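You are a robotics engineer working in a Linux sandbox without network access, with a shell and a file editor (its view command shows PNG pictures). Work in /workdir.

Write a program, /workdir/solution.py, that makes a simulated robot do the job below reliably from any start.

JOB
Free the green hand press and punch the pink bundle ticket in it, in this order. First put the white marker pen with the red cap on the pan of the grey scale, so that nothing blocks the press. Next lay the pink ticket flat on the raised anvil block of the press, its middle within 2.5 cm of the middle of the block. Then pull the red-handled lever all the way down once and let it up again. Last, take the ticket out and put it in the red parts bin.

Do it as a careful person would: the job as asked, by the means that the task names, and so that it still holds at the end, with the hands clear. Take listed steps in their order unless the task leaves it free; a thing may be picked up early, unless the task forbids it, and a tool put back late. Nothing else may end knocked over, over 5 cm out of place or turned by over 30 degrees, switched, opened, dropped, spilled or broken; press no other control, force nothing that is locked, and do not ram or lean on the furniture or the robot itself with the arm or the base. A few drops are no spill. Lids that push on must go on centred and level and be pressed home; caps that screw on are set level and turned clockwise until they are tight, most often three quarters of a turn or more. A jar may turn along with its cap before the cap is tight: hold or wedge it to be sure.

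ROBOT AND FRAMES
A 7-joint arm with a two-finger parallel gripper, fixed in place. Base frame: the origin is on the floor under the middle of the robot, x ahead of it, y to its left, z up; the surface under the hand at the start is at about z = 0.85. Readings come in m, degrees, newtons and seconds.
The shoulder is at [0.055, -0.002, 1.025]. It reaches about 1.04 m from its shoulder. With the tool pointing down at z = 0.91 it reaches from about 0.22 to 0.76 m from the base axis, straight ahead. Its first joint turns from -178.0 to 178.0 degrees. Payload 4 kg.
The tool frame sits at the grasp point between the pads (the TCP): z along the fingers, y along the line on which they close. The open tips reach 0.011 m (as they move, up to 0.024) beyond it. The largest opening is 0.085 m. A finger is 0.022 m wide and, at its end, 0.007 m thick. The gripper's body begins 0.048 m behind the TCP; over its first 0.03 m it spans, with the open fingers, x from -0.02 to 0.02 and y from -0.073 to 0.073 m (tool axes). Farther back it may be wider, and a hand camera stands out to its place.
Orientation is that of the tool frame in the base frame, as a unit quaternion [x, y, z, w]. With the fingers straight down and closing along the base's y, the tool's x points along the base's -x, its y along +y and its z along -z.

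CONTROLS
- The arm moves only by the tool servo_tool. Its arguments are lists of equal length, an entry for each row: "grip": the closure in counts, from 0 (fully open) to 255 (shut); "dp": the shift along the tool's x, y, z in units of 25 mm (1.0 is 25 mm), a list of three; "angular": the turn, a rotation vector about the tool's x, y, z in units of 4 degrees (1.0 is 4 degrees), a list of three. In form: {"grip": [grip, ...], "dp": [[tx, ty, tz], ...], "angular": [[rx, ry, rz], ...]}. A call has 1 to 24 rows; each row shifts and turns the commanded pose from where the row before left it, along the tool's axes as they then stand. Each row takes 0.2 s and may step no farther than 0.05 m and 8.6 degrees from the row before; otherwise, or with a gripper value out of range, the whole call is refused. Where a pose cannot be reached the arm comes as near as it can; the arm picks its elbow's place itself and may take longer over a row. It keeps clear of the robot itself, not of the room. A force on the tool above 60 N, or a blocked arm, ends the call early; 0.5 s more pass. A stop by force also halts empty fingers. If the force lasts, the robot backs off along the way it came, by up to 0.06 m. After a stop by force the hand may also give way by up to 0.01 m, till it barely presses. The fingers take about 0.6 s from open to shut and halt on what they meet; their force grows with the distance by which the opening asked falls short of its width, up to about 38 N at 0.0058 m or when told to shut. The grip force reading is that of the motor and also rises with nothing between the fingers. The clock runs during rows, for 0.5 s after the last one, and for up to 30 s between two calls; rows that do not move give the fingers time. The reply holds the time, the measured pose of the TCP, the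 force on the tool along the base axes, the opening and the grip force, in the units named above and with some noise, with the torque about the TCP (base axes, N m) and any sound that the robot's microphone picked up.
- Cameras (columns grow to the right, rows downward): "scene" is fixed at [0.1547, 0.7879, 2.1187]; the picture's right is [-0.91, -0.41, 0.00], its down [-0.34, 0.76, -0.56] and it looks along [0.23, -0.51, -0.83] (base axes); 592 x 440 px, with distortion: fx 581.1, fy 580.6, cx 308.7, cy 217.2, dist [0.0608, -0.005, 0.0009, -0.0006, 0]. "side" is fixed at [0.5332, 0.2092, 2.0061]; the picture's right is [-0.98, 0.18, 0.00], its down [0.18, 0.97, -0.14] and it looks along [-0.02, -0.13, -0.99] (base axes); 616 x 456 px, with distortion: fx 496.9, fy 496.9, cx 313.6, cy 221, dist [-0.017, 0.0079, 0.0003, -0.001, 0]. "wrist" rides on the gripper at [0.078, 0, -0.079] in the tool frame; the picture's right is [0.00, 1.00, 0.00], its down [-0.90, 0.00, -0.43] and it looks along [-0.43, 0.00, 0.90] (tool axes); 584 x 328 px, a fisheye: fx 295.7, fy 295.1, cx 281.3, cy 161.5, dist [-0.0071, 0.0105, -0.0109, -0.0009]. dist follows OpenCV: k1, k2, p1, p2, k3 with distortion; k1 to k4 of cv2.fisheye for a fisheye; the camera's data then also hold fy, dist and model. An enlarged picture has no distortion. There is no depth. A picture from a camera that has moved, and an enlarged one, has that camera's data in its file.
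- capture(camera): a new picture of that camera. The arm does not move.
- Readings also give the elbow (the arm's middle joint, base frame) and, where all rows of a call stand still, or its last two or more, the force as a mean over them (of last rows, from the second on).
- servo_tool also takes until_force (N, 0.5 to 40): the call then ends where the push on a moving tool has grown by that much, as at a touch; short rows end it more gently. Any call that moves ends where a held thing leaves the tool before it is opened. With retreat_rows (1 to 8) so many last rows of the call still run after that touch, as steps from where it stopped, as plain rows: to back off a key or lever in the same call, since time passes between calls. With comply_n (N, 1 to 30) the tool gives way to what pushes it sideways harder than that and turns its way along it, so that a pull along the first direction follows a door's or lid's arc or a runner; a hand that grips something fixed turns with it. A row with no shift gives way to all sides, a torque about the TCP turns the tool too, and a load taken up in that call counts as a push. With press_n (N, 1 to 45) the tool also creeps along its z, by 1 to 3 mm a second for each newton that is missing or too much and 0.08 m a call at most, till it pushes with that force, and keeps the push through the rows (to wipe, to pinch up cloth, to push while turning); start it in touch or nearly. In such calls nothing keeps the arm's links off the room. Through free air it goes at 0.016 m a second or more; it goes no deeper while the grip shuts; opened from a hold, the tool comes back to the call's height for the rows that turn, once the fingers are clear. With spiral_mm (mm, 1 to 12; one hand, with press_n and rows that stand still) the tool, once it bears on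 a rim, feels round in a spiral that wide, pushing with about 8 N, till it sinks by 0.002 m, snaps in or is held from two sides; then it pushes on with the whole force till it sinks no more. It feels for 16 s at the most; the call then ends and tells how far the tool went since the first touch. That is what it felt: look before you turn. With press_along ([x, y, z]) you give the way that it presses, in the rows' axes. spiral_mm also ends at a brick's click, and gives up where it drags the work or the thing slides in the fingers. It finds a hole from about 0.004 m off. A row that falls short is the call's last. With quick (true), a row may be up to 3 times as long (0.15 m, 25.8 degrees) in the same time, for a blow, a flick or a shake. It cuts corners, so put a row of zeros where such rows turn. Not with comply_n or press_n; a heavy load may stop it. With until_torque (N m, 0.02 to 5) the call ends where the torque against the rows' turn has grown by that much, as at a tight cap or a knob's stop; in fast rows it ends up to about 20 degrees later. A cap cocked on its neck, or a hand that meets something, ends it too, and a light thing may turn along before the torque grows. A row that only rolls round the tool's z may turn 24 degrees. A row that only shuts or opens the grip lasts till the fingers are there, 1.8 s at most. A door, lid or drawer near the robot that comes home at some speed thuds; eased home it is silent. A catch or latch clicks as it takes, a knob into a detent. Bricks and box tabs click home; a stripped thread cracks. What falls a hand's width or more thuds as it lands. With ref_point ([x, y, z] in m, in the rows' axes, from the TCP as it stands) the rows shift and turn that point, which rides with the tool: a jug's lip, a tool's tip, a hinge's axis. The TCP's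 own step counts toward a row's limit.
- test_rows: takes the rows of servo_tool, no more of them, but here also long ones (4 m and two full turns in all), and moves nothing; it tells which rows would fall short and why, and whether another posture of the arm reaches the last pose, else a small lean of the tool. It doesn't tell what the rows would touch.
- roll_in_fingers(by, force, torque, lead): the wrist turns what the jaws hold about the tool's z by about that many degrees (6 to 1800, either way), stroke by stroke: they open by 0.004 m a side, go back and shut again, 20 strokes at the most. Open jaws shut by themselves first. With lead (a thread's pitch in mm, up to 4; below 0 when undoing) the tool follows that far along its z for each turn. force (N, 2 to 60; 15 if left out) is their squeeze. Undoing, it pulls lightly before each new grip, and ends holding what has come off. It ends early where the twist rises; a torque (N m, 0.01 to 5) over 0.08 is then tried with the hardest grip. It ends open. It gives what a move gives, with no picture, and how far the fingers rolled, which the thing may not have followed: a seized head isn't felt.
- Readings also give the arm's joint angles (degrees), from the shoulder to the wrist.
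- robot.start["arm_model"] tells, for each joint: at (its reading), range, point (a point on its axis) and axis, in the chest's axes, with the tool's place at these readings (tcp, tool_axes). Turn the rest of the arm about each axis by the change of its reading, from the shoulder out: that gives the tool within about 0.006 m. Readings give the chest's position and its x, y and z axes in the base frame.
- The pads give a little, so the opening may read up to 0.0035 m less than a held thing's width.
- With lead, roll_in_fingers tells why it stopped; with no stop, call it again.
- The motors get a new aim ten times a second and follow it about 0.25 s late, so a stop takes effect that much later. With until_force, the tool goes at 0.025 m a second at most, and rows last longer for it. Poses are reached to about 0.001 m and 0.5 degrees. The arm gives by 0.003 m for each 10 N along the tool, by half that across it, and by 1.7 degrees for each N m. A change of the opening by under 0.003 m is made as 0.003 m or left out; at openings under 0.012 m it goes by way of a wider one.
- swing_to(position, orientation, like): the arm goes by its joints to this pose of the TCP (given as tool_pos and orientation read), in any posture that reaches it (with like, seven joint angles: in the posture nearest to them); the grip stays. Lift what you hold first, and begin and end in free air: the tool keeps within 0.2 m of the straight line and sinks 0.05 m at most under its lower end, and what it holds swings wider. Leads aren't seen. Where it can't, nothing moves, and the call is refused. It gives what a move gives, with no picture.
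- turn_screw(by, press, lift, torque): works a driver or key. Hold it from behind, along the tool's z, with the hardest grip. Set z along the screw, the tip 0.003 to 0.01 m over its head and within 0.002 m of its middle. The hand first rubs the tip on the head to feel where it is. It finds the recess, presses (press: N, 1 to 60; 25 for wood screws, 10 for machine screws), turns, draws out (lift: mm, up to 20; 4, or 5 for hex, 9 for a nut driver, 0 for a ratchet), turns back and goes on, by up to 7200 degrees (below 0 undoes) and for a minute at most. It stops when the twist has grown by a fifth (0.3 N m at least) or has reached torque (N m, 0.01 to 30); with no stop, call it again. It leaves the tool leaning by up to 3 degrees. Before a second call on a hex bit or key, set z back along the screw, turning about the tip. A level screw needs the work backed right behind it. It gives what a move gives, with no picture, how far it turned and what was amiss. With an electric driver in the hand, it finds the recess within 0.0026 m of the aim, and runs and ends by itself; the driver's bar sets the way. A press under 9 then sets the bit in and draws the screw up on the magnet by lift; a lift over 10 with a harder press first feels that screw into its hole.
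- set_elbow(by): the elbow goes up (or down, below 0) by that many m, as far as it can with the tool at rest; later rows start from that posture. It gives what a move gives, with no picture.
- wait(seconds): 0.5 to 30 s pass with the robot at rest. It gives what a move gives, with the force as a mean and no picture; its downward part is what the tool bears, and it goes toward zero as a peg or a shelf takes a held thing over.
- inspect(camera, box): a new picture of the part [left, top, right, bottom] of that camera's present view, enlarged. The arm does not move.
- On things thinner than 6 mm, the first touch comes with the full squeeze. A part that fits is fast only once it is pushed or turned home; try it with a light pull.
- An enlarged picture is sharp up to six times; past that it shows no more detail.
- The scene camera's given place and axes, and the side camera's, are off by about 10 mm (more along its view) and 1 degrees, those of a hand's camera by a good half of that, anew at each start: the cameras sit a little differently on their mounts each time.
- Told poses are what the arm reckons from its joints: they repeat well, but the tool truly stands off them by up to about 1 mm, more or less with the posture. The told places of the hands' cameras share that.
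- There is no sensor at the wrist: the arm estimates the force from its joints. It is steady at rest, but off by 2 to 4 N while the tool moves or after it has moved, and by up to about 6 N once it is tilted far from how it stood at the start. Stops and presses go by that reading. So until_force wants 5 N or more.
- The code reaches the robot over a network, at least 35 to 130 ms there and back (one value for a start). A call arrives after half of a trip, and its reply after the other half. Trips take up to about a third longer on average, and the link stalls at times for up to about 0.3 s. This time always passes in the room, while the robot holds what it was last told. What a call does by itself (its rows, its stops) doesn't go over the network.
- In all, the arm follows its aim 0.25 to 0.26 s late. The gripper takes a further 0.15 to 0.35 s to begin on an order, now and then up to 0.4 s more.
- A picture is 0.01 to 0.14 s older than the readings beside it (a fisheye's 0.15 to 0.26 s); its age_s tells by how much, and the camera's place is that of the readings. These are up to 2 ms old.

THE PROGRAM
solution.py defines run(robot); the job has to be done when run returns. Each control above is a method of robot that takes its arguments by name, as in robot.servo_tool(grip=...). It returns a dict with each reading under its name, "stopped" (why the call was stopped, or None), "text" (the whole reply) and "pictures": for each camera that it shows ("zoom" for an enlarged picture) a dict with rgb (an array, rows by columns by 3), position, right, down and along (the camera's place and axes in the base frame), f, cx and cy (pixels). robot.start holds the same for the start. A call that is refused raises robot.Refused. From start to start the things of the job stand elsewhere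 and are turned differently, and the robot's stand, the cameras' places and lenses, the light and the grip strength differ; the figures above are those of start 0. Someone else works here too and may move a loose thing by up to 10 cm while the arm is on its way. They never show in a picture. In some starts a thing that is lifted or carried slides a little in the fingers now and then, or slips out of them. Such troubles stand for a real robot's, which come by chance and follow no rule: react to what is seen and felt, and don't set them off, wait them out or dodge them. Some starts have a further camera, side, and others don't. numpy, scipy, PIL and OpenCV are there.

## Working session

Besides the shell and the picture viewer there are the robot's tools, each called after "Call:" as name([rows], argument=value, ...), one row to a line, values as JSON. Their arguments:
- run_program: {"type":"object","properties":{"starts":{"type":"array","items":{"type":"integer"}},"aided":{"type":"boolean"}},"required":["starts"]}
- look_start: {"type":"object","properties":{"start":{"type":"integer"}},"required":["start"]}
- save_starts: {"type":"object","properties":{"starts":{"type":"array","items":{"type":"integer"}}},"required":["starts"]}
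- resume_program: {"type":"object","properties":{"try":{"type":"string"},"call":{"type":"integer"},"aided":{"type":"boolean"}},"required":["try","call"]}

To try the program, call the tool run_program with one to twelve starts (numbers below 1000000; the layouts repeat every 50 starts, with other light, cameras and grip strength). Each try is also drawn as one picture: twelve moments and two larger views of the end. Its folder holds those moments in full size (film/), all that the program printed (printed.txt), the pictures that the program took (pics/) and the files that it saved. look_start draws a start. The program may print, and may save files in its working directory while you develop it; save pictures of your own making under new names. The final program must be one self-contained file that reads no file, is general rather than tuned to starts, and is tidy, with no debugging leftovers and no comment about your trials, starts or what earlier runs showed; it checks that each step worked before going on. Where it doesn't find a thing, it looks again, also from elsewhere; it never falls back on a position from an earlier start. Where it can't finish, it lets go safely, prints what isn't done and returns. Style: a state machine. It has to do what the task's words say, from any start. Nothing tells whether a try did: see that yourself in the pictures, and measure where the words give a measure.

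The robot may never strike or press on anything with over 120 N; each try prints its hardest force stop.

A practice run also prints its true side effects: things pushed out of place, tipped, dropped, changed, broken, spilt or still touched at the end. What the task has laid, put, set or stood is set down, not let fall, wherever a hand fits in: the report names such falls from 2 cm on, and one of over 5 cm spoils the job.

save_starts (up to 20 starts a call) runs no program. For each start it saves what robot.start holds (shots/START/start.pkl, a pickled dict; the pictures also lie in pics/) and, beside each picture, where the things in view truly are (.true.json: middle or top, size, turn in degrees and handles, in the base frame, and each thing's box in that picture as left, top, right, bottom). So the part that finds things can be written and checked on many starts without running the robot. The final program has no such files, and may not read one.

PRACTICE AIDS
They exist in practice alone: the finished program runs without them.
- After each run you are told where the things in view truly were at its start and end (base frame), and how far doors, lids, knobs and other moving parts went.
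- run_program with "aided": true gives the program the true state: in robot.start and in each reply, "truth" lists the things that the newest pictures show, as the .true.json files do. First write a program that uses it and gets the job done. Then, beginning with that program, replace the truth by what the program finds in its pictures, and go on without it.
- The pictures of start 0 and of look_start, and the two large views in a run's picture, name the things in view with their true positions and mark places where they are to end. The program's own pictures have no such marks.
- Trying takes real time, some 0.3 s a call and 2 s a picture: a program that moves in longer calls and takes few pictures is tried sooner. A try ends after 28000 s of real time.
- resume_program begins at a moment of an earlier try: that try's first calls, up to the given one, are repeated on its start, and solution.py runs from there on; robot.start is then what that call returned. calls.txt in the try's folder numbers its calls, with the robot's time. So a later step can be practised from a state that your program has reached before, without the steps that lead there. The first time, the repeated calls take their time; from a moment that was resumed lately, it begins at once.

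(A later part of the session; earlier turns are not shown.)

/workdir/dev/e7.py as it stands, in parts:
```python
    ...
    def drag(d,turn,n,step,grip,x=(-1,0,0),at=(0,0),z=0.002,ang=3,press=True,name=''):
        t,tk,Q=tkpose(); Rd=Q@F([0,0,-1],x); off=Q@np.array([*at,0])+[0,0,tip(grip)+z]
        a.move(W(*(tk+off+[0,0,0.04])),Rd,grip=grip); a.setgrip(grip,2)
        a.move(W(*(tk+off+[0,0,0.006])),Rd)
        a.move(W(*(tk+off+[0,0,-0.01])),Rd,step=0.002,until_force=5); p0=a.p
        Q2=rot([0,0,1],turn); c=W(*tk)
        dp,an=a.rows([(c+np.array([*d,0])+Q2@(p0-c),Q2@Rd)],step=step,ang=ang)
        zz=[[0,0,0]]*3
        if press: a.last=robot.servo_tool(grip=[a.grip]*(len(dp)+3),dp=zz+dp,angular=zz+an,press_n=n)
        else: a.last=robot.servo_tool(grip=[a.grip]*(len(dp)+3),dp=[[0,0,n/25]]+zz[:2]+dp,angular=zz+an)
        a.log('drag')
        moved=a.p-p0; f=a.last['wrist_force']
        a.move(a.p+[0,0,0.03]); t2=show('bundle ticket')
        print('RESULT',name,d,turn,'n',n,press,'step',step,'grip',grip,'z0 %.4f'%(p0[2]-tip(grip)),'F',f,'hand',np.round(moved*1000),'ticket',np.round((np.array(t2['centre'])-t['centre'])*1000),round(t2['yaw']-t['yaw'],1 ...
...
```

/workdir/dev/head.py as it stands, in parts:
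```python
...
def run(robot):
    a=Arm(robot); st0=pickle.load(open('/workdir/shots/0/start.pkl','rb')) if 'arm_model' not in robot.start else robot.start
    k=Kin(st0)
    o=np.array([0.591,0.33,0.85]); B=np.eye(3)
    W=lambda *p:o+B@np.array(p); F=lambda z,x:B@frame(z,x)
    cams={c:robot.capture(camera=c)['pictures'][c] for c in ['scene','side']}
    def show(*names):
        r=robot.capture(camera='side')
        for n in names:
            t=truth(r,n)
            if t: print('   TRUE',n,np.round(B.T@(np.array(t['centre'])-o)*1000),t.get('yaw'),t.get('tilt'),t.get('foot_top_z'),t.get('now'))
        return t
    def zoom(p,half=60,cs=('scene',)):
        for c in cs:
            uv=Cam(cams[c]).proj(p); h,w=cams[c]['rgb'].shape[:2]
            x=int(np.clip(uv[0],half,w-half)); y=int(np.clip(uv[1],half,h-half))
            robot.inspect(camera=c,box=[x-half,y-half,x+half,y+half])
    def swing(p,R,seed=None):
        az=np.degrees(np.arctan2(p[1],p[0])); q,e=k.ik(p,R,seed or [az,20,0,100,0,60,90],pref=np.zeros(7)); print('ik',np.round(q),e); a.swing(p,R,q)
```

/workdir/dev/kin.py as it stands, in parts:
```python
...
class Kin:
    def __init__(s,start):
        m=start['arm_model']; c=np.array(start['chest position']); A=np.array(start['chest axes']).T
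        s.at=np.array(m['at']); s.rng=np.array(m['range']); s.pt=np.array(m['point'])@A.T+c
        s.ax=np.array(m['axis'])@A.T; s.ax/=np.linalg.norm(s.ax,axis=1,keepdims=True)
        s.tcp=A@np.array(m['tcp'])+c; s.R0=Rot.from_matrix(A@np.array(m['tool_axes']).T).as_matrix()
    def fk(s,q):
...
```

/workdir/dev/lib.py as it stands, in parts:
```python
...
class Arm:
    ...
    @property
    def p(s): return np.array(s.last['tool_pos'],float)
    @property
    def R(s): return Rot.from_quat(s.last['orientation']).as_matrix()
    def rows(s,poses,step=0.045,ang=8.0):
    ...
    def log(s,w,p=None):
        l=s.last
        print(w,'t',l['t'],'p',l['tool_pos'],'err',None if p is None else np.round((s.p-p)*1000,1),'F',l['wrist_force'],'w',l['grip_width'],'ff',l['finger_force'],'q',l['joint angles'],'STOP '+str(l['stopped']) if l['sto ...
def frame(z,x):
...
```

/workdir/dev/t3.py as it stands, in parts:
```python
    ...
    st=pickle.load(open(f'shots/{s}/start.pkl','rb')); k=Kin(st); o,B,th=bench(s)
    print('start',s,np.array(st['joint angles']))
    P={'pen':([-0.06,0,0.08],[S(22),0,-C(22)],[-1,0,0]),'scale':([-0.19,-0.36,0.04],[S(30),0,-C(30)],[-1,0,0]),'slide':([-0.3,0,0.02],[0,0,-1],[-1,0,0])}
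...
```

```bash
mkdir -p /workdir/src; cd /workdir; cat > src/10_base.py <<'E'
"""Frees the hand press, punches the bundle ticket in it and puts the ticket in the bin.

Poses are 4x4 matrices in the robot's base frame, lengths are in metres and angles in degrees.
The press frame has its origin on the bench under the die, x toward the back of the press,
y to its left and z up.
"""
import cv2
import numpy as np
from scipy import ndimage
from scipy.optimize import least_squares
from scipy.spatial.transform import Rotation

BENCH_Z = 0.85
FULL_OPENING = 0.085
X, Y, Z = np.eye(3)

# Shapes of the things, each in its own frame; a block is (lowest corner, highest corner).
PRESS_BASE = (-0.095, -0.05, 0.0), (0.095, 0.05, 0.016)
PRESS_ANVIL = (-0.051, -0.045, 0.0), (0.019, 0.045, 0.040)
PRESS_CHEEKS = (0.022, -0.027, 0.0), (0.078, 0.027, 0.096)
ANVIL_TOP = PRESS_ANVIL[1][2]
ANVIL_MIDDLE = np.mean(PRESS_ANVIL, axis=0)[:2]
LEVER_PIVOT = np.array([0.045, 0.0, 0.075])
LEVER_REST, LEVER_TRAVEL, LEVER_LENGTH, LEVER_GRIP = 67.6, 55.0, 0.28, 0.245
HANDLE_RADIUS = 0.0135
PEN_HALF, PEN_RADIUS = 0.0675, 0.009
TICKET_HALF = np.array([0.038, 0.0635])
TICKET_THICKNESS = 0.002
SCALE_BODY = (-0.11, -0.085, 0.0), (0.11, 0.085, 0.018)
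PAN_MIDDLE, PAN_HALF = np.array([0.018, 0.0, 0.018]), 0.07
BIN_HALF, BIN_HEIGHT, BIN_FLOOR = np.array([0.1175, 0.075]), 0.125, 0.004


class Trouble(Exception):
    """A step did not work out."""


# ---------------------------------------------------------------- geometry

def unit(vector):
    vector = np.asarray(vector, float)
    return vector / np.linalg.norm(vector, axis=-1, keepdims=True)


def shift(*offset):
    matrix = np.eye(4)
    matrix[:3, 3] = np.ravel(offset)
    return matrix


def turn(axis, degrees):
    matrix = np.eye(4)
    matrix[:3, :3] = Rotation.from_rotvec(np.multiply(axis, degrees), degrees=True).as_matrix()
    return matrix


def frame(position, z, x):
    """The pose at `position` with this z axis and an x axis as near to `x` as can be."""
    z = unit(z)
    x = unit(x - z * np.dot(x, z))
    matrix = shift(position)
    matrix[:3, :3] = np.column_stack([x, np.cross(z, x), z])
    return matrix


def level(x, y, yaw, z=BENCH_Z):
    return shift(x, y, z) @ turn(Z, yaw)


def yaw_of(pose):
    return np.degrees(np.arctan2(pose[1, 0], pose[0, 0]))


def wrap(angle, period=180.0):
    return (angle + period / 2) % period - period / 2


def inv(pose):
    return np.linalg.inv(pose)


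def carry(pose, points):
    return np.asarray(points, float) @ np.swapaxes(pose[..., :3, :3], -1, -2) + (
        pose[:3, 3] if pose.ndim == 2 else pose[..., None, :3, 3])


def gap(a, b):
    """Distance and angle between two poses."""
    angle = Rotation.from_matrix(a[:3, :3].T @ b[:3, :3]).magnitude()
    return np.linalg.norm(a[:3, 3] - b[:3, 3]), np.degrees(angle)


def blend(a, b, share):
    spin = Rotation.from_matrix(a[:3, :3].T @ b[:3, :3]).as_rotvec(degrees=True)
    pose = a @ turn(spin, share)
    pose[:3, 3] += share * (b[:3, 3] - a[:3, 3])
    return pose


def subdivide(poses, step, degrees):
    """Poses along the given ones, the first left out, none too far from the one before."""
    fine = []
    for a, b in zip(poses, poses[1:]):
        distance, angle = gap(a, b)
        count = max(1, int(np.ceil(max(distance / step, angle / degrees))))
        fine += [blend(a, b, (i + 1) / count) for i in range(count)]
    return fine


def lever_pose(pulled):
    """Frame of the lever in the press frame: origin on the pivot, x along the lever."""
    return shift(LEVER_PIVOT) @ turn(Y, LEVER_REST - pulled - 180)


E
cat > src/20_arm.py <<'E'
# ---------------------------------------------------------------- the arm and the room round it

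def fingertip(opening):
    """How far the fingertips reach beyond the TCP."""
    return np.sqrt(0.057 ** 2 - (opening / 2 - 0.005) ** 2) - 0.0325


def finger_balls(opening):
    """Balls (x, y, z, radius in the tool frame) that cover the two fingers."""
    bend = np.radians(46 * (1 - opening / FULL_OPENING))
    knuckle = np.array([0.0216 + 0.0315 * np.cos(bend) + 0.0038 * np.sin(bend),
                        0.0315 * np.sin(bend) - 0.0038 * np.cos(bend) - 0.0836])
    tip, half = fingertip(opening), opening / 2
    joint = np.array([half + 0.016, tip - 0.046])
    balls = [(x, half + 0.004, tip - 0.004, 0.004) for x in (-0.007, 0.007)]
    balls += [(x, half + 0.005, tip - 0.02, 0.005) for x in (-0.007, 0.007)]
    balls += [(0, *place, 0.018) for place in (joint, knuckle, (joint + knuckle) / 2)]
    return np.vstack([balls, np.multiply(balls, (1, -1, 1, 1))])


WRIST_BALLS = np.array([
    (0, 0, -0.085, 0.04), (0, 0, -0.125, 0.04), (0, 0, -0.17, 0.045), (0, 0, -0.22, 0.046),
    (0, 0, -0.27, 0.05), (0, 0, -0.31, 0.06), (0.084, 0, -0.091, 0.022), (0.06, 0, -0.115, 0.012),
    (0.066, -0.025, -0.158, 0.024), (0.066, 0.025, -0.158, 0.024), (-0.052, 0, -0.125, 0.03)])


def hand_balls(opening):
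    return np.vstack([finger_balls(opening), WRIST_BALLS])


class Room:
    """Blocks that the robot has to keep off."""

    def __init__(self, blocks):
        self.blocks = [(inv(pose @ shift(np.mean(block, axis=0))), np.ptp(block, axis=0) / 2)
                       for pose, block in blocks]

    def clearance(self, centres, radii):
        """Least free distance of each set of balls."""
        least = np.inf
        for into, half in self.blocks:
            beyond = np.abs(carry(into, centres)) - half
            distance = (np.linalg.norm(np.maximum(beyond, 0), axis=-1)
                        + np.minimum(beyond.max(axis=-1), 0))
            least = np.minimum(least, (distance - radii).min(axis=-1))
        return least

    def hand_clearance(self, tools, balls):
        return self.clearance(carry(np.asarray(tools), balls[:, :3]), balls[:, 3])


class Kinematics:
    """The arm's chain; every method takes many postures at once."""

    def __init__(self, start):
        model, chest = start["arm_model"], shift(start["chest position"])
        chest[:3, :3] = np.transpose(start["chest axes"])
        self.zero, self.limits = np.array(model["at"]), np.array(model["range"])
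        self.points = carry(chest, model["point"])
        self.axes = unit(model["axis"] @ chest[:3, :3].T)
        self.tool = chest @ frame(model["tcp"], model["tool_axes"][2], model["tool_axes"][0])

    def forward(self, joints):
        """Tool poses, and a point on and the direction of each joint's axis."""
        angles = np.radians(joints - self.zero)
        link = np.tile(np.eye(4), (len(joints), 1, 1))
        points, axes = [], []
        for angle, point, axis in zip(angles.T, self.points, self.axes):
            points.append(link[:, :3, :3] @ point + link[:, :3, 3])
            axes.append(link[:, :3, :3] @ axis)
            step = np.tile(np.eye(4), (len(joints), 1, 1))
            step[:, :3, :3] = Rotation.from_rotvec(np.outer(angle, axis)).as_matrix()
            step[:, :3, 3] = point - step[:, :3, :3] @ point
            link = link @ step
        return link @ self.tool, np.stack(points, 1), np.stack(axes, 1)

    def solve(self, goals, joints, rounds, centring=0.0):
        """Postures near `joints` that reach the goals, and by how much each one misses."""
        middle, half = self.limits.mean(axis=1), np.ptp(self.limits, axis=1) / 2
        for left in range(rounds, 0, -1):
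            tools, points, axes = self.forward(joints)
            spin = Rotation.from_matrix(goals[:, :3, :3] @ tools[:, :3, :3].swapaxes(1, 2))
            error = np.hstack([goals[:, :3, 3] - tools[:, :3, 3], 0.3 * spin.as_rotvec()])
            slopes = np.dstack([np.cross(axes, tools[:, None, :3, 3] - points), 0.3 * axes])
            jacobian = slopes.swapaxes(1, 2)
            inverse = slopes @ np.linalg.inv(jacobian @ slopes + 2e-4 * np.eye(6))
            wish = -centring * (left > 6) * ((joints - middle) / half)[..., None] ** 5
            change = (wish + inverse @ (error[..., None] - jacobian @ wish))[..., 0]
            change *= 0.4 / np.maximum(0.4, np.abs(change).max(axis=1, keepdims=True))
            joints = np.clip(joints + np.degrees(change), *self.limits.T)
        return joints, np.linalg.norm(error, axis=1)

    def margin(self, joints):
        return np.minimum(joints - self.limits[:, 0], self.limits[:, 1] - joints).min(axis=-1)

    def clearance(self, joints, room, balls=None):
        """Free distance of the upper arm and forearm, and of the hand if its balls are given."""
        tools, points, _ = self.forward(joints)
        shares = np.linspace(0.25, 1, 4)[:, None]
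        links = [points[:, None, a] + shares * (points[:, None, b] - points[:, None, a])
                 for a, b in ((1, 3), (3, 5))]
        least = room.clearance(np.hstack(links), 0.06)
        return least if balls is None else np.minimum(least, room.hand_clearance(tools, balls))


class Dropped(Trouble):
    """What the fingers held has left them."""


class Arm:
    """Moves the hand: short ways in rows, long ways by swings along a checked route."""

    def __init__(self, robot):
        self.robot = robot
        self.chain = Kinematics(robot.start)
        self.random = np.random.default_rng(0)
        self.reading = robot.start
        self.aim = self.pose
        self.opening = min(self.width, FULL_OPENING)
        self.load = None

    @property
    def pose(self):
        pose = shift(self.reading["tool_pos"])
        pose[:3, :3] = Rotation.from_quat(self.reading["orientation"]).as_matrix()
        return pose

    @property
    def joints(self):
        return np.array(self.reading["joint angles"], float)

    @property
    def force(self):
        return np.array(self.reading["wrist_force"], float)

    @property
    def width(self):
        return self.reading["grip_width"]

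    def balls(self):
        hand = hand_balls(np.clip(self.width, 0, FULL_OPENING))
        return hand if self.load is None else np.vstack([hand, self.load])

    def _servo(self, poses, openings, **options):
        """Sends one row for each pose; tells whether the rows were cut short."""
        for first in range(0, len(poses), 24):
            part = poses[first:first + 24]
            steps = [inv(a) @ b for a, b in zip([self.aim] + part, part)]
            self.reading = self.robot.servo_tool(
                grip=[round(255 * (1 - o / FULL_OPENING)) for o in openings[first:first + 24]],
                dp=[(s[:3, 3] / 0.025).tolist() for s in steps],
                angular=[(Rotation.from_matrix(s[:3, :3]).as_rotvec(degrees=True) / 4).tolist()
                         for s in steps], **options)
            self.aim = self.pose if self.reading["stopped"] else part[-1]
            if self.reading["stopped"]:
                self._mind_load()
                return True
        return False

    def _mind_load(self):
        if self.load is not None and "left the tool" in (self.reading["stopped"] or ""):
            self.load = None
            raise Dropped("it slipped out of the fingers")

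    def follow(self, poses, step=0.03, degrees=7.0, settle=0, **options):
        """Goes along the poses in rows; tells whether something stopped it."""
        rows = [self.aim] * settle + subdivide([self.aim, *poses], step, degrees)
        return self._servo(rows, [self.opening] * len(rows), **options)

    def move(self, pose, step=0.03, slack=0.004):
        """Goes straight through free air, and makes sure that it gets there."""
        for _ in range(3):
            stopped = self.follow([pose], step)
            distance, angle = gap(self.pose, pose)
            if not stopped and distance < 0.0015 and angle < 1:
                return
            self.aim = self.pose
            if np.linalg.norm(self.force) > 25:
                break
        if distance > slack or angle > 500 * slack:
            raise Trouble("the hand did not get where it was sent")

    def touch(self, pose, force=5.0):
        """Creeps toward the pose; tells whether it met something."""
        return self.follow([pose], step=0.003, until_force=force)

    def grip(self, opening, rows=2):
        """Sets the opening, evenly over that many rows."""
        openings = np.linspace(self.opening, opening, rows + 1)[1:] if rows > 2 else [opening] * 2
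        self.opening = opening
        self._servo([self.aim] * len(openings), list(openings))

    def choose(self, routines, room, balls, preferences=0.0, enough=0.02):
        """Picks the best of several hand paths (lists of poses); gives its index and first posture.

        A path is good if the hand and arm stay clear, and the joints off their limits.
        """
        paths = [np.array([r[0]] + subdivide(r, 0.03, 10)) for r in routines]
        free = np.array([room.hand_clearance(path, balls).min() for path in paths])
        merit = 3 * np.minimum(free, enough) / enough + preferences
        best = [i for i in np.argsort(-merit)[:24] if free[i] > -0.003]
        if not best:
            raise Trouble("there is no room for the hand")
        seeds = 360 // len(best) if len(best) > 6 else 60
        owner = np.repeat(best, seeds)
        goals = np.array([paths[i][0] for i in owner])
        joints = self.random.uniform((-30, 10, -50, 50, -130, -90, -150),
                                     (30, 70, 50, 120, 130, 110, 150), (len(owner), 7))
        wrists = carry(goals, [(0, 0, -0.31)])[:, 0]
        joints[:, 0] += np.degrees(np.arctan2(wrists[:, 1], wrists[:, 0]))
        joints[::seeds] = self.joints
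        first, miss = self.chain.solve(goals, joints, 32, centring=0.4)
        joints, margin, clear = first, np.inf, np.inf
        for share in np.linspace(0, 1, 9):
            goals = np.array([paths[i][round(share * (len(paths[i]) - 1))] for i in owner])
            joints, error = self.chain.solve(goals, joints, 4)
            miss = np.maximum(miss, error)
            margin = np.minimum(margin, self.chain.margin(joints))
            clear = np.minimum(clear, self.chain.clearance(joints, room))
        score = (merit[owner] + 2 * np.sqrt(np.minimum(margin, 25) / 25)
                 + 2 * np.minimum(clear, 0.05) / 0.05
                 - np.abs(first - self.joints).max(axis=1) / 250 - np.abs(first[:, 2]) / 200)
        score[(miss > 0.001) | (margin < 3) | (clear < 0)] = -np.inf
        pick = np.argmax(score)
        if np.isinf(score[pick]):
            raise Trouble("the arm does not reach there")
        return owner[pick], first[pick]

    def _route(self, goal, room):
        """Postures to swing through so that the arm keeps clear on its way to `goal`."""
        start, balls = self.joints, self.balls()
        ends = self.chain.clearance(np.array([start, goal]), room, balls) - 0.003

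        def passable(a, b, need_a, need_b):
            shares = np.linspace(0, 1, 25)
            ways = a[:, None] + shares[:, None] * (b - a)[:, None]
            turned = shares * np.abs(b - a).max(axis=1, keepdims=True)
            need = np.minimum(need_a + 0.0007 * turned, need_b + 0.0007 * turned[:, ::-1])
            free = self.chain.clearance(ways.reshape(-1, 7), room, balls).reshape(need.shape)
            return (free >= np.minimum(need, 0.045)).all(axis=1)

        if passable(start[None], goal[None], *ends)[0]:
            return [goal]
        for spread in (12, 20, 30, 45):
            vias = start + self.random.uniform(0, 1, (500, 1)) * (goal - start)
            vias = vias + self.random.normal(0, spread, vias.shape) - (0, spread / 2, 0, 0, 0, 0, 0)
            vias = vias[(self.chain.margin(vias) > 10)
                        & (self.chain.clearance(vias, room, balls) > 0.06)]
            detour = np.linalg.norm(vias - start, axis=1) + np.linalg.norm(vias - goal, axis=1)
            vias = vias[np.argsort(detour)[:120]]
            if not len(vias):
                continue
            outward = passable(np.tile(start, (len(vias), 1)), vias, ends[0], 1)
            onward = passable(vias, np.tile(goal, (len(vias), 1)), 1, ends[1])
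            if (outward & onward).any():
                return [vias[outward & onward][0], goal]
            pairs = np.array([(a, b) for a in vias[outward][:8] for b in vias[onward][:8]])
            if len(pairs):
                linked = pairs[passable(pairs[:, 0], pairs[:, 1], 1, 1)]
                if len(linked):
                    return [*linked[0], goal]
        raise Trouble("there is no clear way there")

    def travel(self, goal, room):
        """Swings to a posture."""
        for _ in range(4):
            try:
                for via in self._route(goal, room):
                    pieces = int(np.abs(via - self.joints).max() // 50) + 1
                    for joints in np.linspace(self.joints, via, pieces + 1)[1:]:
                        self._swing(joints)
                return
            except self.robot.Refused:
                self.follow([shift(0.04 * Z) @ self.pose])
        raise Trouble("the arm would not swing there")

    def _swing(self, joints):
        pose = self.chain.forward(joints[None])[0][0]
        self.reading = self.robot.swing_to(
            position=pose[:3, 3].tolist(), like=joints.tolist(),
            orientation=Rotation.from_matrix(pose[:3, :3]).as_quat().tolist())
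        self.aim = self.pose
        self._mind_load()
        if self.reading["stopped"]:
            raise Trouble("a swing was stopped: " + self.reading["stopped"])

    def begin(self, routines, room, balls, preferences=0.0, enough=0.02):
        """Picks one of the hand paths and travels to where it begins; gives its index."""
        index, joints = self.choose(routines, room, balls, preferences, enough)
        self.travel(joints, room)
        return index


E
```

```text
(no output)
```

```bash
cd /workdir; cat > src/40_slide.py <<'E'
# ---------------------------------------------------------------- sliding the ticket

class SlidePlan:
    """Ways to slide the ticket round obstacles; a place is (x, y, yaw) in the press frame."""

    CELL = np.array([0.005, 0.005, 7.5])
    MOVES = [(x, y, 0) for x in (-1, 0, 1) for y in (-1, 0, 1) if x or y] + [(0, 0, -1), (0, 0, 1)]

    def __init__(self, bench, start, goal):
        self.bench, self.goal = bench, np.array(goal)
        low = np.minimum(start, goal)[:2] - 0.16
        high = np.maximum(start, goal)[:2] + 0.16
        below = np.ceil((self.goal[:2] - low) / self.CELL[:2]).astype(int)
        self.origin = self.goal - self.CELL * (*below, 0)
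        self.shape = (*np.ceil((high - self.origin[:2]) / self.CELL[:2]).astype(int), 24)
        places = self.origin + self.CELL * np.moveaxis(np.indices(self.shape), 0, -1)
        free = self.clearance(places)
        self.toll = 1 + (0.015 / (np.maximum(free, 0) + 0.003)) ** 2 + 4e4 * np.maximum(-free, 0)
        self.toll += 300 * (bench.inside(places) < 0.012)
        self.toll[[0, -1]] = self.toll[:, [0, -1]] = np.inf
        self.cost = np.full(self.shape, np.inf)
        self.cost[below[0], below[1], 0] = 0
        while True:
            before = self.cost.copy()
            for move in self.MOVES:
                onward = np.roll(self.cost, np.negative(move), (0, 1, 2))
                np.minimum(self.cost, onward + self.toll * self._length(move), out=self.cost)
            if np.array_equal(before, self.cost):
                break

    @staticmethod
    def _length(move):
        return np.hypot(*move[:2]) + 3 * abs(move[2])

    def clearance(self, places):
        """Free distance round the ticket's outline at each place."""
        cos, sin = np.cos(np.radians(places[..., 2])), np.sin(np.radians(places[..., 2]))
        outline = [(x, y) for x in (-1, 1) for y in np.linspace(-1, 1, 13)]
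        outline += [(x, y) for y in (-1, 1) for x in np.linspace(-0.75, 0.75, 7)]
        least = np.inf
        for x, y in outline * TICKET_HALF:
            least = np.minimum(least, self.bench.distance(places[..., 0] + cos * x - sin * y,
                                                          places[..., 1] + sin * x + cos * y))
        return least

    def covers(self, place):
        cell = (place - self.origin)[:2] / self.CELL[:2]
        return np.all((cell > 8) & (cell < np.array(self.shape[:2]) - 9))

    def path(self, place):
        """Places from this one to the goal."""
        cell = np.round((place - self.origin) / self.CELL).astype(int)
        places = [place]
        while self.cost[tuple(cell % self.shape)] > 0:
            toll = self.toll[tuple(cell % self.shape)]
            cell = cell + min(self.MOVES, key=lambda move: toll * self._length(move)
                              + self.cost[tuple((cell + move) % self.shape)])
            places.append(self.origin + self.CELL * cell)
        if len(places) == 1:
            places.append(self.origin + self.CELL * cell)
        return np.array(places)

    def next_stop(self, place):
        """The farthest place on the path that one straight, slipping drag can safely aim for."""
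        path = self.path(place)
        narrowest = np.minimum.accumulate(self.clearance(path))
        shares = np.linspace(0.1, 1, 10)
        for index in range(len(path) - 1, 2, -1):
            change = path[index] - place
            distance, angle = np.hypot(*change[:2]), abs(change[2])
            if angle > 24 or distance > (0.05 if angle > 4 else 0.13):
                continue
            free = self.clearance(place + shares[:, None] * change)
            stray = shares * (0.15 * distance + 0.0004 * angle)
            if free.min() > min(narrowest[index], 0.015) - 0.002 and np.all(free > stray - 0.002):
                return path[index]
        return path[min(2, len(path) - 1)]


E
cat > src/50_job.py <<'E'
# ---------------------------------------------------------------- the job

class State(Enum):
    SURVEY = auto()
    PICK_PEN = auto()
    PLACE_PEN = auto()
    CHECK_PEN = auto()
    FIND_TICKET = auto()
    SLIDE_TICKET = auto()
    PINCH_TICKET = auto()
    LAY_TICKET = auto()
    PULL_LEVER = auto()
    BIN_TICKET = auto()
    CHECK_END = auto()
    RECOVER = auto()
    GIVE_UP = auto()
    DONE = auto()


ROBOT_POLE = (-0.075, 0.145, 0.7), (-0.025, 0.195, 2.2)
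LOW_CLUTTER, TALL_CLUTTER, SURVEYED = 0.06, 0.22, 0.47
OVERHANG = 0.044
PINCH_INSET, PINCH_DEPTH = 0.009, 0.022
VISITS = 12


class Job:
    """The state machine: each state has a method of its name that returns the next state."""

    def __init__(self, robot):
        self.arm = Arm(robot)
        self.eyes = Eyes(robot)
        self.press = self.bench = self.scale = self.bin = self.pen = self.ticket = None
        self.held = self.in_hand = None
        self.way_out = []
        self.pen_placed = self.punched = self.binned = False

    def run(self):
        state, visits = State.SURVEY, Counter()
        while state is not State.DONE:
            visits[state] += 1
            if visits[state] > VISITS:
                state = State.GIVE_UP
            log('STATE', state.name)
            try:
                state = getattr(self, state.name.lower())()
            except (Trouble, self.arm.robot.Refused) as trouble:
                print(f"{state.name}: {trouble}")
                state = State.DONE if state is State.GIVE_UP else State.RECOVER

    # ------------------------------------------------------------ helpers

    def room(self, clutter=LOW_CLUTTER, lever=True, into_bin=False):
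        """What to keep off. The bench beyond the surveyed part is taken to hold tall things."""
        left = self.bench.left if self.bench else 1.0
        back = 0.26
        blocks = [PRESS_BASE, PRESS_ANVIL, PRESS_CHEEKS, ((-2, -2, -1), (2, left, 0)),
                  ((-2, -2, -1), (2, -0.05, clutter))]
        if not into_bin:
            blocks.append(((-2, -2, 0), (2, -SURVEYED, TALL_CLUTTER)))
        placed = [(np.eye(4), ROBOT_POLE)]
        if lever:
            placed.append((self.press @ lever_pose(0), ((0, -0.014, -0.014),
                                                        (LEVER_LENGTH, 0.014, 0.014))))
        if self.bin is not None:
            corners = [(x, y, 0) for x, y in BIN_HALF * [(1, 1), (1, -1), (-1, 1), (-1, -1)]]
            back = max(back, carry(inv(self.press) @ self.bin, corners)[:, 0].max())
            placed += [(self.bin, block) for block in bin_blocks(into_bin)]
        blocks.append(((back, -2, 0), (2, 2, 2)))
        return Room(placed + [(self.press, block) for block in blocks])

    def place_of(self, pose):
        local = inv(self.press) @ pose
        return np.array([local[0, 3], local[1, 3], wrap(yaw_of(local))])

    def pose_at(self, place, height=0.0):
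        return self.press @ level(*place, height)

    def begin(self, routines, room, balls, preferences=0.0, enough=0.02):
        """Picks one of the hand paths and travels to where it begins; gives its index."""
        index, joints = self.arm.choose(routines, room, balls, preferences, enough)
        self.arm.travel(joints, self.room())
        return index

    def look_at(self, target, distance=0.3, leans=(0, 15, 30), sides=range(0, 360, 60),
                headings=range(0, 360, 45)):
        """Brings the hand's camera over a point and takes a picture.

        Its view leans toward one of `sides`, and the hand lies toward one of `headings` from it;
        both are bearings in the press frame.
        """
        poses, preferences = [], []
        for lean, side, heading in product(leans, sides, headings):
            if lean or side == sides[0]:
                along = (self.press @ turn(Z, side) @ turn(Y, lean))[:3, :3] @ -Z
                down = (self.press @ turn(Z, heading))[:3, 0]
                camera = frame(target - distance * along, along, np.cross(down, along))
                poses.append([camera @ inv(self.eyes.mount)])
                preferences.append(-abs(lean - leans[0]) / 60 - gap(poses[-1][0], self.arm.pose)[1] / 300)
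        self.begin(poses, self.room(), self.arm.balls(), np.array(preferences), enough=0.05)
        return self.eyes.wrist()

    def close_on(self, name, in_hand, balls, widths, rows=2):
        """Shuts the fingers and makes sure that they hold something of the expected width."""
        self.arm.grip(0.0, rows)
        if not widths[0] < self.arm.width < widths[1]:
            raise Trouble(f"the fingers did not get the {name}")
        self.held, self.in_hand = name, in_hand
        self.arm.load = np.column_stack([carry(in_hand, balls[:, :3]), balls[:, 3]])

    def check_hold(self):
        if self.arm.load is None or self.arm.width < 0.0008:
            self.arm.load = None
            raise Dropped(f"the {self.held} is no longer in the fingers")

    def let_go(self, opening, rows):
        self.held = self.arm.load = None
        self.arm.opening = max(self.arm.width - 0.003, 0)
        self.arm.grip(opening, rows)

    def back_out(self):
        """Leaves a tight place the way that was noted on going in."""
        while self.way_out:
            self.arm.move(self.way_out.pop(0), step=0.02, slack=0.02)

    # ------------------------------------------------------------ states

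    def survey(self):
        self.arm.grip(FULL_OPENING)
        self.press = self.eyes.rough_press()
        self.bin = self.eyes.rough_bin()
        views = []
        for target, side, heading in (((-0.08, 0.03), 165, 0), ((-0.05, -0.10), 255, 90),
                                      ((-0.14, -0.12), 210, 170)):
            views.append(self.look_at(carry(self.press, (*target, 0)), 0.34, (25, 35),
                                      (side, side - 15, side + 15), (heading, heading - 20, heading + 20)))
        self.press = self.eyes.calibrate(views, self.press)
        self.bench = self.eyes.bench(views, self.press)
        self.pen = self.eyes.pen(views)
        return State.PICK_PEN

    def pick_pen(self):
        wedged = self.pen[2, 3] > BENCH_Z + ANVIL_TOP
        pen, opening = self.pen, 0.045
        if wedged and pen[:3, 0] @ self.press[:3, 0] > 0:
            pen = pen @ turn(Z, 180)
        grasps, routines, preferences = [], [], []
        for roll, pitch, flip in product(range(-40, 41, 10), (0, 10, 20, 30), (0, 180)):
            rolled = turn(X, roll)
            grasp = shift(0.04 * wedged, 0, 0) @ turn(Y, pitch) @ shift(0.015 * Z) @ turn(X, 180) @ turn(Z, flip)
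            tool = pen @ rolled @ grasp
            drawn = shift(0.09 * wedged * pen[:3, 0]) @ tool
            grasps.append((rolled @ grasp, inv(grasp)))
            routines.append([tool @ shift(-0.08 * Z), tool, drawn, shift(0.07 * Z) @ drawn])
            preferences.append(-abs(roll) / 100 - pitch / 40)
        self.arm.grip(opening)
        index = self.begin(routines, self.room(0), hand_balls(opening), np.array(preferences), 0.008)
        hover, tool, drawn, lifted = routines[index]
        seen = self.eyes.pen([self.eyes.wrist()], pen)
        if np.linalg.norm(carry(seen, PEN_ENDS) - carry(pen, PEN_ENDS), axis=1).max() > 0.006:
            self.pen = seen
            return State.PICK_PEN
        self.way_out = [hover]
        self.arm.move(tool, step=0.015)
        self.close_on("pen", grasps[index][1], PEN_BALLS, (0.012, 0.022))
        self.way_out = [drawn, lifted]
        self.back_out()
        self.check_hold()
        return State.PLACE_PEN

    def place_pen(self):
        self.scale = self.eyes.rough_scale()
        self.scale = self.eyes.scale(self.look_at(carry(self.scale, PAN_MIDDLE), 0.32), self.scale)
        self.check_hold()
        rests = [shift(PAN_MIDDLE + PEN_RADIUS * Z) @ turn(Z, yaw) @ inv(self.in_hand)
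                 for yaw in (45, 135, 225, 315)]
        routines = [[shift(0.09 * Z) @ self.scale @ rest, shift(0.02 * Z) @ self.scale @ rest] for rest in rests]
        rest = rests[self.begin(routines, self.room(0), self.arm.balls())]
        self.check_hold()
        self.scale = self.eyes.scale(self.eyes.wrist(), self.scale)
        tool = self.scale @ rest
        self.way_out = [shift(0.09 * Z) @ tool]
        self.arm.move(shift(0.015 * Z) @ tool, step=0.02)
        if not self.arm.touch(shift(-0.012 * Z) @ tool):
            raise Trouble("the pen did not meet the pan")
        self.check_hold()
        log('pen down at', self.arm.pose[2, 3] - tool[2, 3])
        self.let_go(0.036, 5)
        self.back_out()
        self.pen = self.scale @ rest @ self.in_hand
        return State.CHECK_PEN

    def check_pen(self):
        self.pen = self.eyes.pen([self.eyes.wrist()], self.pen)
        self.pen_placed = np.abs(carry(inv(self.scale), self.pen[:3, 3]) - PAN_MIDDLE).max() < 0.04
        return State.FIND_TICKET if self.pen_placed else State.PICK_PEN

    def find_ticket(self):
        self.arm.grip(FULL_OPENING)
        if self.ticket is None:
            self.ticket = self.eyes.rough_ticket()
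        self.ticket = self.eyes.ticket(self.look_at(self.ticket[:3, 3], 0.25, (30, 40, 20), (150, 180, 210), (-30, 0, 30)), self.ticket)
        local = inv(self.press) @ self.ticket
        if local[2, 3] < 0.01:
            return State.SLIDE_TICKET
        off_middle = np.linalg.norm(local[:2, 3] - ANVIL_MIDDLE)
        log('on anvil', off_middle)
        return State.PULL_LEVER if off_middle < 0.021 and not self.punched else State.PINCH_TICKET

    def slide_ticket(self):
        """Drags the ticket with the fingertips till one end overhangs the bench's left edge."""
        goal = (PRESS_BASE[0][0] - 0.08, self.bench.left + OVERHANG - TICKET_HALF[1], 0.0)
        place = self.place_of(self.ticket)
        plan = SlidePlan(self.bench, place, goal)
        hovers = [shift(0.075 * Z) @ turn(X, 180) @ turn(Z, flip) for flip in (180, 0)]
        path = plan.path(place)
        routines = [[self.pose_at(p) @ hover for p in (*path[::6], path[-1])] for hover in hovers]
        hover = hovers[self.begin(routines, self.room(0), hand_balls(0.05), np.array([1.0, 0]))]
        for _ in range(30):
            self.ticket = self.eyes.ticket(self.eyes.wrist(), self.ticket)
            seen = self.place_of(self.ticket)
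            seen[2] = place[2] + wrap(seen[2] - place[2])
            log('slide seen', seen * (1000, 1000, 1), 'expected', place * (1000, 1000, 1))
            if np.hypot(*(seen - place)[:2]) > 0.05 or not plan.covers(seen):
                return State.SLIDE_TICKET
            if abs(seen[0] - goal[0]) < 0.015 and abs(seen[1] - goal[1]) < 0.004 and -7 < wrap(seen[2]) < 4:
                return State.PINCH_TICKET
            place = plan.next_stop(seen)
            self.drag(seen, place, hover)
            self.ticket = self.pose_at(place, TICKET_THICKNESS)
        raise Trouble("the ticket does not slide to the edge")

    def drag(self, start, stop, hover):
        """One drag. The ticket lags behind the fingertips, so they go a little farther."""
        change = inv(self.pose_at(start)) @ self.pose_at(stop)
        turning = abs(stop[2] - start[2]) > 4
        opening = 0.08 if turning else 0.03
        seat = np.clip(-0.3 * change[1, 3], *np.array([-1, 1]) * (TICKET_HALF[1] - opening / 2 - 0.012))
        lead = np.clip((0.08, 0.2, 0.5) * np.array([*change[:2, 3], stop[2] - start[2]]), (-0.004, -0.008, -8), (0.004, 0.008, 8))
        fingers = shift(0, seat, TICKET_THICKNESS + fingertip(opening) - hover[2, 3]) @ hover
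        down = self.pose_at(start) @ fingers
        self.arm.opening = opening
        self.arm.move(shift(0.04 * Z) @ down)
        self.arm.move(shift(0.007 * Z) @ down)
        self.way_out = [shift(0.06 * Z) @ down]
        if not self.arm.touch(shift(-0.008 * Z) @ down):
            raise Trouble("the fingertips did not meet the ticket")
        end = self.pose_at(stop) @ level(*lead, 0) @ fingers
        end[2, 3] = self.arm.aim[2, 3]
        log('touch', (self.arm.pose[2, 3] - down[2, 3]) * 1000, 'to', stop * (1000, 1000, 1))
        self.arm.follow([end], step=0.005 if turning else 0.008, degrees=3, settle=3, press_n=8)
        self.arm.aim = self.arm.pose
        self.way_out = []
        self.arm.follow([shift(0.03 * Z) @ self.arm.pose])
        self.arm.move(self.pose_at(stop) @ hover)

    def pinch(self, ticket, end, tilt):
        """Tool pose and opening at which one finger lies under an overhanging end of the ticket.

        The hand comes from the ticket's near side, tilted down; shutting it tips the ticket
        up about its far edge.
        """
        reach = 2 * TICKET_HALF[0] - PINCH_DEPTH + fingertip(0)
        tipped = ticket @ shift(TICKET_HALF[0], 0, 0) @ turn(Y, tilt) @ shift(-TICKET_HALF[0], 0, 0)
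        in_hand = inv(frame((TICKET_HALF[0] - reach, end * (TICKET_HALF[1] - PINCH_INSET), 0), X, -end * Y))
        opening = 2 * (2 * TICKET_HALF[0] * np.tan(np.radians(tilt)) + 0.005)
        return tipped @ inv(in_hand), opening, in_hand

    def pinch_ticket(self):
        place = self.place_of(self.ticket)
        on_bench = self.ticket[2, 3] < BENCH_Z + 0.01
        ticket = self.pose_at(place, (0 if on_bench else ANVIL_TOP) + TICKET_THICKNESS / 2)
        end = 1 if on_bench or place[1] > -0.005 else -1
        tool, opening, in_hand = self.pinch(ticket, end, 15)
        back, outward = -ticket[:3, 0], end * ticket[:3, 1]
        near = shift(0.04 * back + 0.005 * outward) @ tool
        hover = shift(0.03 * back + 0.01 * outward + 0.08 * Z) @ near
        self.arm.grip(opening)
        self.begin([[hover, near, tool]], self.room(0), WRIST_BALLS)
        self.way_out = [hover]
        self.arm.move(near, step=0.02)
        self.way_out = [near, hover]
        self.arm.move(tool, step=0.008)
        log('pinch force', self.arm.force)
        self.close_on("ticket", in_hand, TICKET_BALLS, (0.0008, 0.005), rows=12)
        if on_bench:
            self.way_out = [shift(0.025 * Z) @ tool, shift(0.075 * Z - 0.07 * outward) @ tool]
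        else:
            self.way_out = [shift(0.006 * Z) @ tool, shift(0.04 * back + 0.01 * Z) @ tool,
                            shift(0.14 * back + 0.04 * Z) @ tool]
        self.back_out()
        self.check_hold()
        return State.BIN_TICKET if self.punched else State.LAY_TICKET

    def lay_ticket(self):
        end = -np.sign(self.arm.pose[:3, 0] @ self.press[:3, 1])
        place = (PRESS_CHEEKS[0][0] - 0.006 - TICKET_HALF[0], 0.012 * end, 0)
        ticket = self.pose_at(place, ANVIL_TOP + TICKET_THICKNESS / 2)
        tool, opening, _ = self.pinch(ticket, end, 15)
        back, outward = -ticket[:3, 0], end * ticket[:3, 1]
        ready = shift(0.11 * back + 0.02 * Z) @ tool
        self.arm.move(ready, step=0.02)
        self.eyes.debug('before lay')
        self.way_out = [ready]
        self.arm.move(shift(0.03 * back + 0.007 * Z) @ tool, step=0.02)
        self.arm.move(shift(0.007 * Z) @ tool, step=0.008)
        self.arm.move(shift(0.001 * Z) @ tool, step=0.003)
        self.check_hold()
        self.let_go(opening, 9)
        near = shift(0.045 * back + 0.008 * outward) @ tool
        self.way_out = [near, shift(0.04 * back + 0.08 * Z) @ near]
        self.back_out()
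        self.ticket = ticket
        return State.FIND_TICKET

    def pull_lever(self):
        def hand(pulled, flip):
            return (self.press @ lever_pose(pulled) @ frame((LEVER_GRIP, -0.005, 0), Y, -X) @ turn(Z, flip))

        def pulled_now():
            x, _, z = carry(inv(self.press @ lever_pose(0)), self.arm.pose[:3, 3])
            return np.degrees(np.arctan2(z, x))

        self.arm.grip(0.07)
        routines = [[hand(0, flip) @ shift(-0.09 * Z)] + [hand(a, flip) for a in range(0, 56, 11)] for flip in (0, 180)]
        flip = 180 * self.begin(routines, self.room(0, lever=False), hand_balls(0.03))
        hover = hand(0, flip) @ shift(-0.09 * Z)
        self.way_out = [hover]
        self.arm.move(hand(0, flip), step=0.02)
        self.arm.grip(0.0)
        if not 0.02 < self.arm.width < 0.034:
            raise Trouble("the fingers did not get the lever's handle")
        self.arm.follow([hand(a, flip) for a in np.arange(2.5, LEVER_TRAVEL - 4, 2.5)])
        log('lever', pulled_now(), self.arm.force, self.arm.reading['text'][-60:])
        for _ in range(4):
            self.arm.follow([hand(a, flip) for a in np.arange(pulled_now() + 0.8, LEVER_TRAVEL + 5, 0.8)], until_force=10)
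            log('lever', pulled_now(), self.arm.force, self.arm.reading['stopped'], self.arm.reading['text'][-60:])
            if pulled_now() > LEVER_TRAVEL - 1:
                self.punched = True
                break
        self.eyes.debug('lever down')
        self.arm.follow([hand(a, flip) for a in np.linspace(pulled_now() - 2, 0, 20)])
        self.arm.grip(0.07)
        self.back_out()
        return State.FIND_TICKET

    def bin_ticket(self):
        self.eyes.debug('before bin')
        self.bin = self.eyes.rough_bin()
        self.bin = self.eyes.bin(self.look_at(carry(self.bin, 0.06 * Z), 0.4), self.bin)
        self.check_hold()
        drops, preferences = [], []
        for yaw, lean, pitch, across, along in product((0, 180), (-20, -12, 12, 20), (0, 8, -8), (0.02, 0.035, 0.05), (-0.025, 0, 0.025)):
            edge = turn(Z, yaw) @ shift(along, np.sign(lean) * across, BIN_FLOOR + TICKET_HALF[1] * np.sin(np.radians(abs(pitch))))
            middle = edge @ turn(X, 180 + lean) @ turn(Y, pitch) @ shift(-TICKET_HALF[0] * Z)
            drops.append(middle @ shift(-self.in_hand[:3, 3]))
            preferences.append(abs(lean) / 60 - abs(pitch) / 16 - 8 * abs(along))
        routines = [[self.bin @ drop @ shift(-0.2 * Z), self.bin @ drop] for drop in drops]
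        balls = np.vstack([hand_balls(0.028), self.arm.load])
        drop = drops[self.begin(routines, self.room(into_bin=True), balls, np.array(preferences), 0.015)]
        self.check_hold()
        self.bin = self.eyes.bin(self.eyes.wrist(), self.bin)
        tool = self.bin @ drop
        self.way_out = [tool @ shift(-0.2 * Z)]
        self.arm.move(self.way_out[0])
        self.arm.move(tool @ shift(-0.02 * Z), step=0.025)
        if not self.arm.touch(tool @ shift(0.02 * Z)):
            raise Trouble("the ticket did not meet the bin's floor")
        log('bin touch', (inv(tool) @ self.arm.pose)[2, 3])
        self.let_go(0.028, 6)
        self.back_out()
        self.binned = True
        return State.CHECK_END

    def check_end(self):
        self.eyes.wrist()
        self.eyes.debug('end')
        return State.DONE

    def recover(self):
        self.eyes.debug('recover')
        if self.arm.load is None:
            self.held = None
            self.arm.grip(max(self.arm.width, 0.035))
        self.back_out()
        if self.bench is None:
            return State.SURVEY
        if self.held == "pen":
            return State.PLACE_PEN
        if self.held == "ticket":
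            return State.BIN_TICKET if self.punched else State.LAY_TICKET
        if not self.pen_placed:
            self.pen = self.eyes.rough_pen()
            return State.PICK_PEN
        self.ticket = None
        return State.FIND_TICKET

    def give_up(self):
        print("not done")
        return State.DONE


def bin_blocks(hollow):
    """The bin as one block, or as its walls within a ring of unknown things round it."""
    x, y = BIN_HALF
    if not hollow:
        return [((-x, -y, 0), (x, y, BIN_HEIGHT))]
    blocks = []
    for inset, outer, height in ((0.005, 0.03, BIN_HEIGHT), (-0.03, 0.25, TALL_CLUTTER)):
        a, b, c, d = x - inset, y - inset, x + outer, y + outer
        blocks += [((a, -d, 0), (c, d, height)), ((-c, -d, 0), (-a, d, height)),
                   ((-c, b, 0), (c, d, height)), ((-c, -d, 0), (c, -b, height))]
    return blocks


def run(robot):
    Job(robot).run()
E
cat > src/30_truth.py <<'E'
from collections import Counter
from enum import Enum, auto
from itertools import product
import pickle
np.set_printoptions(precision=1, suppress=True, linewidth=200)
PEN_ENDS = np.array([(-PEN_HALF, 0, 0), (PEN_HALF, 0, 0)])
PEN_BALLS = np.array([(x, 0, 0, PEN_RADIUS) for x in np.linspace(-0.06, 0.06, 7)])
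TICKET_BALLS = np.array([(x, y, 0, 0.001) for x in np.linspace(-1, 1, 3) * TICKET_HALF[0] for y in np.linspace(-1, 1, 5) * TICKET_HALF[1]])
def log(*a): print(*[round(float(x), 4) if isinstance(x, (float, np.floating)) else x for x in a])
class TrueBench:
    left = 0.12
    def __init__(s, boxes): s.room = Room(boxes)
    def distance(s, x, y):
        return s.room.clearance(np.stack([x, y, x * 0], -1)[..., None, :], 0)
    def inside(s, p): return np.minimum(s.left - p[..., 1], p[..., 0] + 0.335)
class Eyes:
    def __init__(s, robot):
        s.robot = robot; s.t = {}; s.n = 0; s.shots = []; s.note(robot.start)
        p = robot.start['pictures']['wrist']; tool = shift(robot.start['tool_pos']); tool[:3, :3] = Rotation.from_quat(robot.start['orientation']).as_matrix()
        s.mount = inv(tool) @ frame(p['position'], p['along'], p['right'])
    def note(s, r):
        t = r['truth']; t = t['things'] if isinstance(t, dict) else t
        s.t.update({k['name']: k for k in t}); s.r = r
        s.shots.append({k: v for k, v in r.items()}); s.shots[-1]['known'] = dict(s.t)
        pickle.dump(s.shots, open('shots.pkl', 'wb'))
    def wrist(s):
        s.note(s.robot.capture(camera='wrist')); s.show('wrist')
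    def debug(s, why):
        s.note(s.robot.capture(camera='scene')); s.show(why)
    def show(s, why):
        P = inv(s.rough_press()); tool = shift(s.r['tool_pos']); tool[:3, :3] = Rotation.from_quat(s.r['orientation']).as_matrix(); out = []
        t = s.r['truth']; t = t['things'] if isinstance(t, dict) else t
        for k in t:
            if k['name'] in ('marker pen', 'bundle ticket', 'packed bin', 'bench scale', 'leather tab'):
                c = np.array(k['centre']); h = carry(inv(tool), c)
                out.append('%s %s %.0f/%s' % (k['name'].split()[1], np.round(carry(P, c) * 1000).astype(int), k['yaw'] + yaw_of(P), k.get('tilt')) + (' hand %s' % (h * 1000) if np.linalg.norm(h) < 0.08 and s.r['grip_width'] < 0.02 else ''))
            if k['name'] == 'snap press lever' and k['now'] > -54: out.append('lever %s' % k['now'])
        log('  TRUE', why, 't', s.r['t'], 'w', s.r['grip_width'], 'q', np.round(s.r['joint angles']).astype(int), ' | '.join(out))
    def flat(s, n, dyaw, z=BENCH_Z): k = s.t[n]; return level(*k.get('centre', k.get('top'))[:2], k['yaw'] + dyaw, z)
    def rough_press(s): return s.flat('snap press anvil', 90)
    def rough_bin(s):
        if 'packed bin' not in s.t: return None
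        return s.flat('packed bin', 90)
    def rough_scale(s):
        if 'bench scale' not in s.t: return s.rough_press() @ shift(-0.165, -0.36, 0)
        return s.flat('bench scale', 90)
    def rough_ticket(s): return s.flat('bundle ticket', 90, s.t['bundle ticket']['centre'][2])
    def rough_pen(s): return s.pen(None)
    def calibrate(s, views, press): return press
    def bench(s, views, press):
        boxes = [(np.eye(4), ((-.095, -.05, -1), (.095, .05, 1)))]
        for n in ('leather tab', 'tally counter', 'bench scale'):
            if n in s.t: a, b, _ = np.array(s.t[n]['size']) / 2; boxes.append((inv(press) @ s.flat(n, 0), ((-a, -b, -1), (a, b, 1))))
        return TrueBench(boxes)
    def pen(s, views, guess=None):
        k = s.t['marker pen']; p = level(*k['centre'][:2], k['yaw'], k['centre'][2]) @ turn(Y, k['tilt'])
        return p @ turn(Z, 180) if guess is not None and p[:3, 0] @ guess[:3, 0] < 0 else p
    def scale(s, v, g): return s.rough_scale()
    def bin(s, v, g): return s.rough_bin()
    def ticket(s, v, g): return s.rough_ticket()
E
cat src/10_base.py src/20_arm.py src/30_truth.py src/40_slide.py src/50_job.py > solution.py; python3 -c "import solution"
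```

```text
(no output)
```

Call:
run_program(starts=[4], aided=true)

```text
start 4: the program crashed; ended at 1 s after 2 calls; force stops 0; side effects: none; picture: runs/010_start4/film.png
truly, at the start (base frame, m): marker pen middle [0.523, 0.429, 0.907], turned 1.0 degrees; bench scale pan top [0.394, 0.07, 0.868], turned -90.0 degrees; bundle ticket middle [0.461, 0.288, 0.851], turned 90.0 degrees; snap press anvil top [0.541, 0.43, 0.89], turned -90.0 degrees; snap press lever middle [0.532, 0.43, 1.046], turned to -55.0 degrees (shut -55.0, open 0.0); packed bin middle [0.613, 0.02, 0.912], turned 90.0 degrees; bench scale tare button middle [0.29, 0.015, 0.869], slid to -0.0 (shut 0.0, open 0.002); bench scale middle [0.376, 0.07, 0.859], turned -90.0 degrees; sealer arm middle [0.556, -0.236, 0.985], turned to -16.0 degrees (shut -16.0, open 0.0); poly bag middle [0.349, -0.19, 0.85], its own corners [[0.276, -0.14, 0.85], [0.276, -0.24, 0.851], [0.416, -0.24, 0.85], [0.416, -0.14, 0.85]], 100% lying open; zero key middle [0.562, 0.206, 0.897], slid to -0.0 (shut 0.0, open 0.005); leather tab middle [0.376, 0.27, 0.852], turned -90.0 degrees; count key middle [0.562, 0.249, 0.897], slid to -0.0 (shut 0.0, open 0.005); tally counter middle [0.556, 0.23, 0.871], turned -90.0 degrees; bag sealer middle [0.556, -0.27, 0.9], turned -90.0 degrees; poly bag middle [0.349, -0.315, 0.85], its own corners [[0.276, -0.265, 0.85], [0.276, -0.365, 0.851], [0.416, -0.365, 0.85], [0.416, -0.265, 0.85]], 100% lying open
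truly, at the end (base frame, m): marker pen middle [0.523, 0.429, 0.907], turned 1.0 degrees; bench scale pan top [0.394, 0.07, 0.868], turned -90.0 degrees; bundle ticket middle [0.461, 0.288, 0.851], turned 90.0 degrees; snap press anvil top [0.541, 0.43, 0.89], turned -90.0 degrees; snap press lever middle [0.532, 0.43, 1.046], turned to -55.0 degrees (shut -55.0, open 0.0); packed bin middle [0.613, 0.02, 0.912], turned 90.0 degrees; bench scale tare button middle [0.29, 0.015, 0.869], slid to -0.0 (shut 0.0, open 0.002); bench scale middle [0.376, 0.07, 0.859], turned -90.0 degrees; sealer arm middle [0.556, -0.236, 0.985], turned to -16.0 degrees (shut -16.0, open 0.0); poly bag middle [0.349, -0.19, 0.85], its own corners [[0.276, -0.14, 0.85], [0.276, -0.24, 0.851], [0.416, -0.24, 0.85], [0.416, -0.14, 0.85]], 100% lying open; zero key middle [0.562, 0.206, 0.897], slid to -0.0 (shut 0.0, open 0.005); leather tab middle [0.376, 0.27, 0.852], turned -90.0 degrees; count key middle [0.562, 0.249, 0.897], slid to -0.0 (shut 0.0, open 0.005); tally counter middle [0.556, 0.23, 0.871], turned -90.0 degrees; bag sealer middle [0.556, -0.27, 0.9], turned -90.0 degrees; poly bag middle [0.349, -0.315, 0.85], its own corners [[0.276, -0.265, 0.85], [0.276, -0.365, 0.851], [0.416, -0.365, 0.85], [0.416, -0.265, 0.85]], 100% lying open
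truly, parts that move: snap press lever turns from -55 (shut) to 0 (open) degrees: -55 at the start, -55 to -55 on the way, -55 at the end; bench scale tare button slides from 0 (shut) to 2 (open) mm: -0 at the start, -0 to -0 on the way, -0 at the end; sealer arm turns from -16 (shut) to 0 (open) degrees: -16 at the start, -16 to -16 on the way, -16 at the end; zero key slides from 0 (shut) to 5 (open) mm: -0 at the start, -0 to -0 on the way, -0 at the end; count key slides from 0 (shut) to 5 (open) mm: -0 at the start, -0 to -0 on the way, -0 at the end
STATE SURVEY
SURVEY: there is no clear way there
STATE RECOVER
Traceback (most recent call last):
  File "solution.py", line 963, in run
    Job(robot).run()
    ~~~~~~~~~~~~~~^^
  File "solution.py", line 592, in run
    state = getattr(self, state.name.lower())()
  File "solution.py", line 927, in recover
    self.eyes.debug('recover')
    ~~~~~~~~~~~~~~~^^^^^^^^^^^
  File "solution.py", line 436, in debug
    s.note(s.robot.capture(camera='scene')); s.show(why)
                                             ~~~~~~^^^^^
  File "solution.py", line 438, in show
    P = inv(s.rough_press()); tool = shift(s.r['tool_pos']); tool[:3, :3] = Rotation.from_quat(s.r['orientation']).as_matrix(); out = []
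                                           ~~~^^^^^^^^^^^^
KeyError: 'tool_pos'
```

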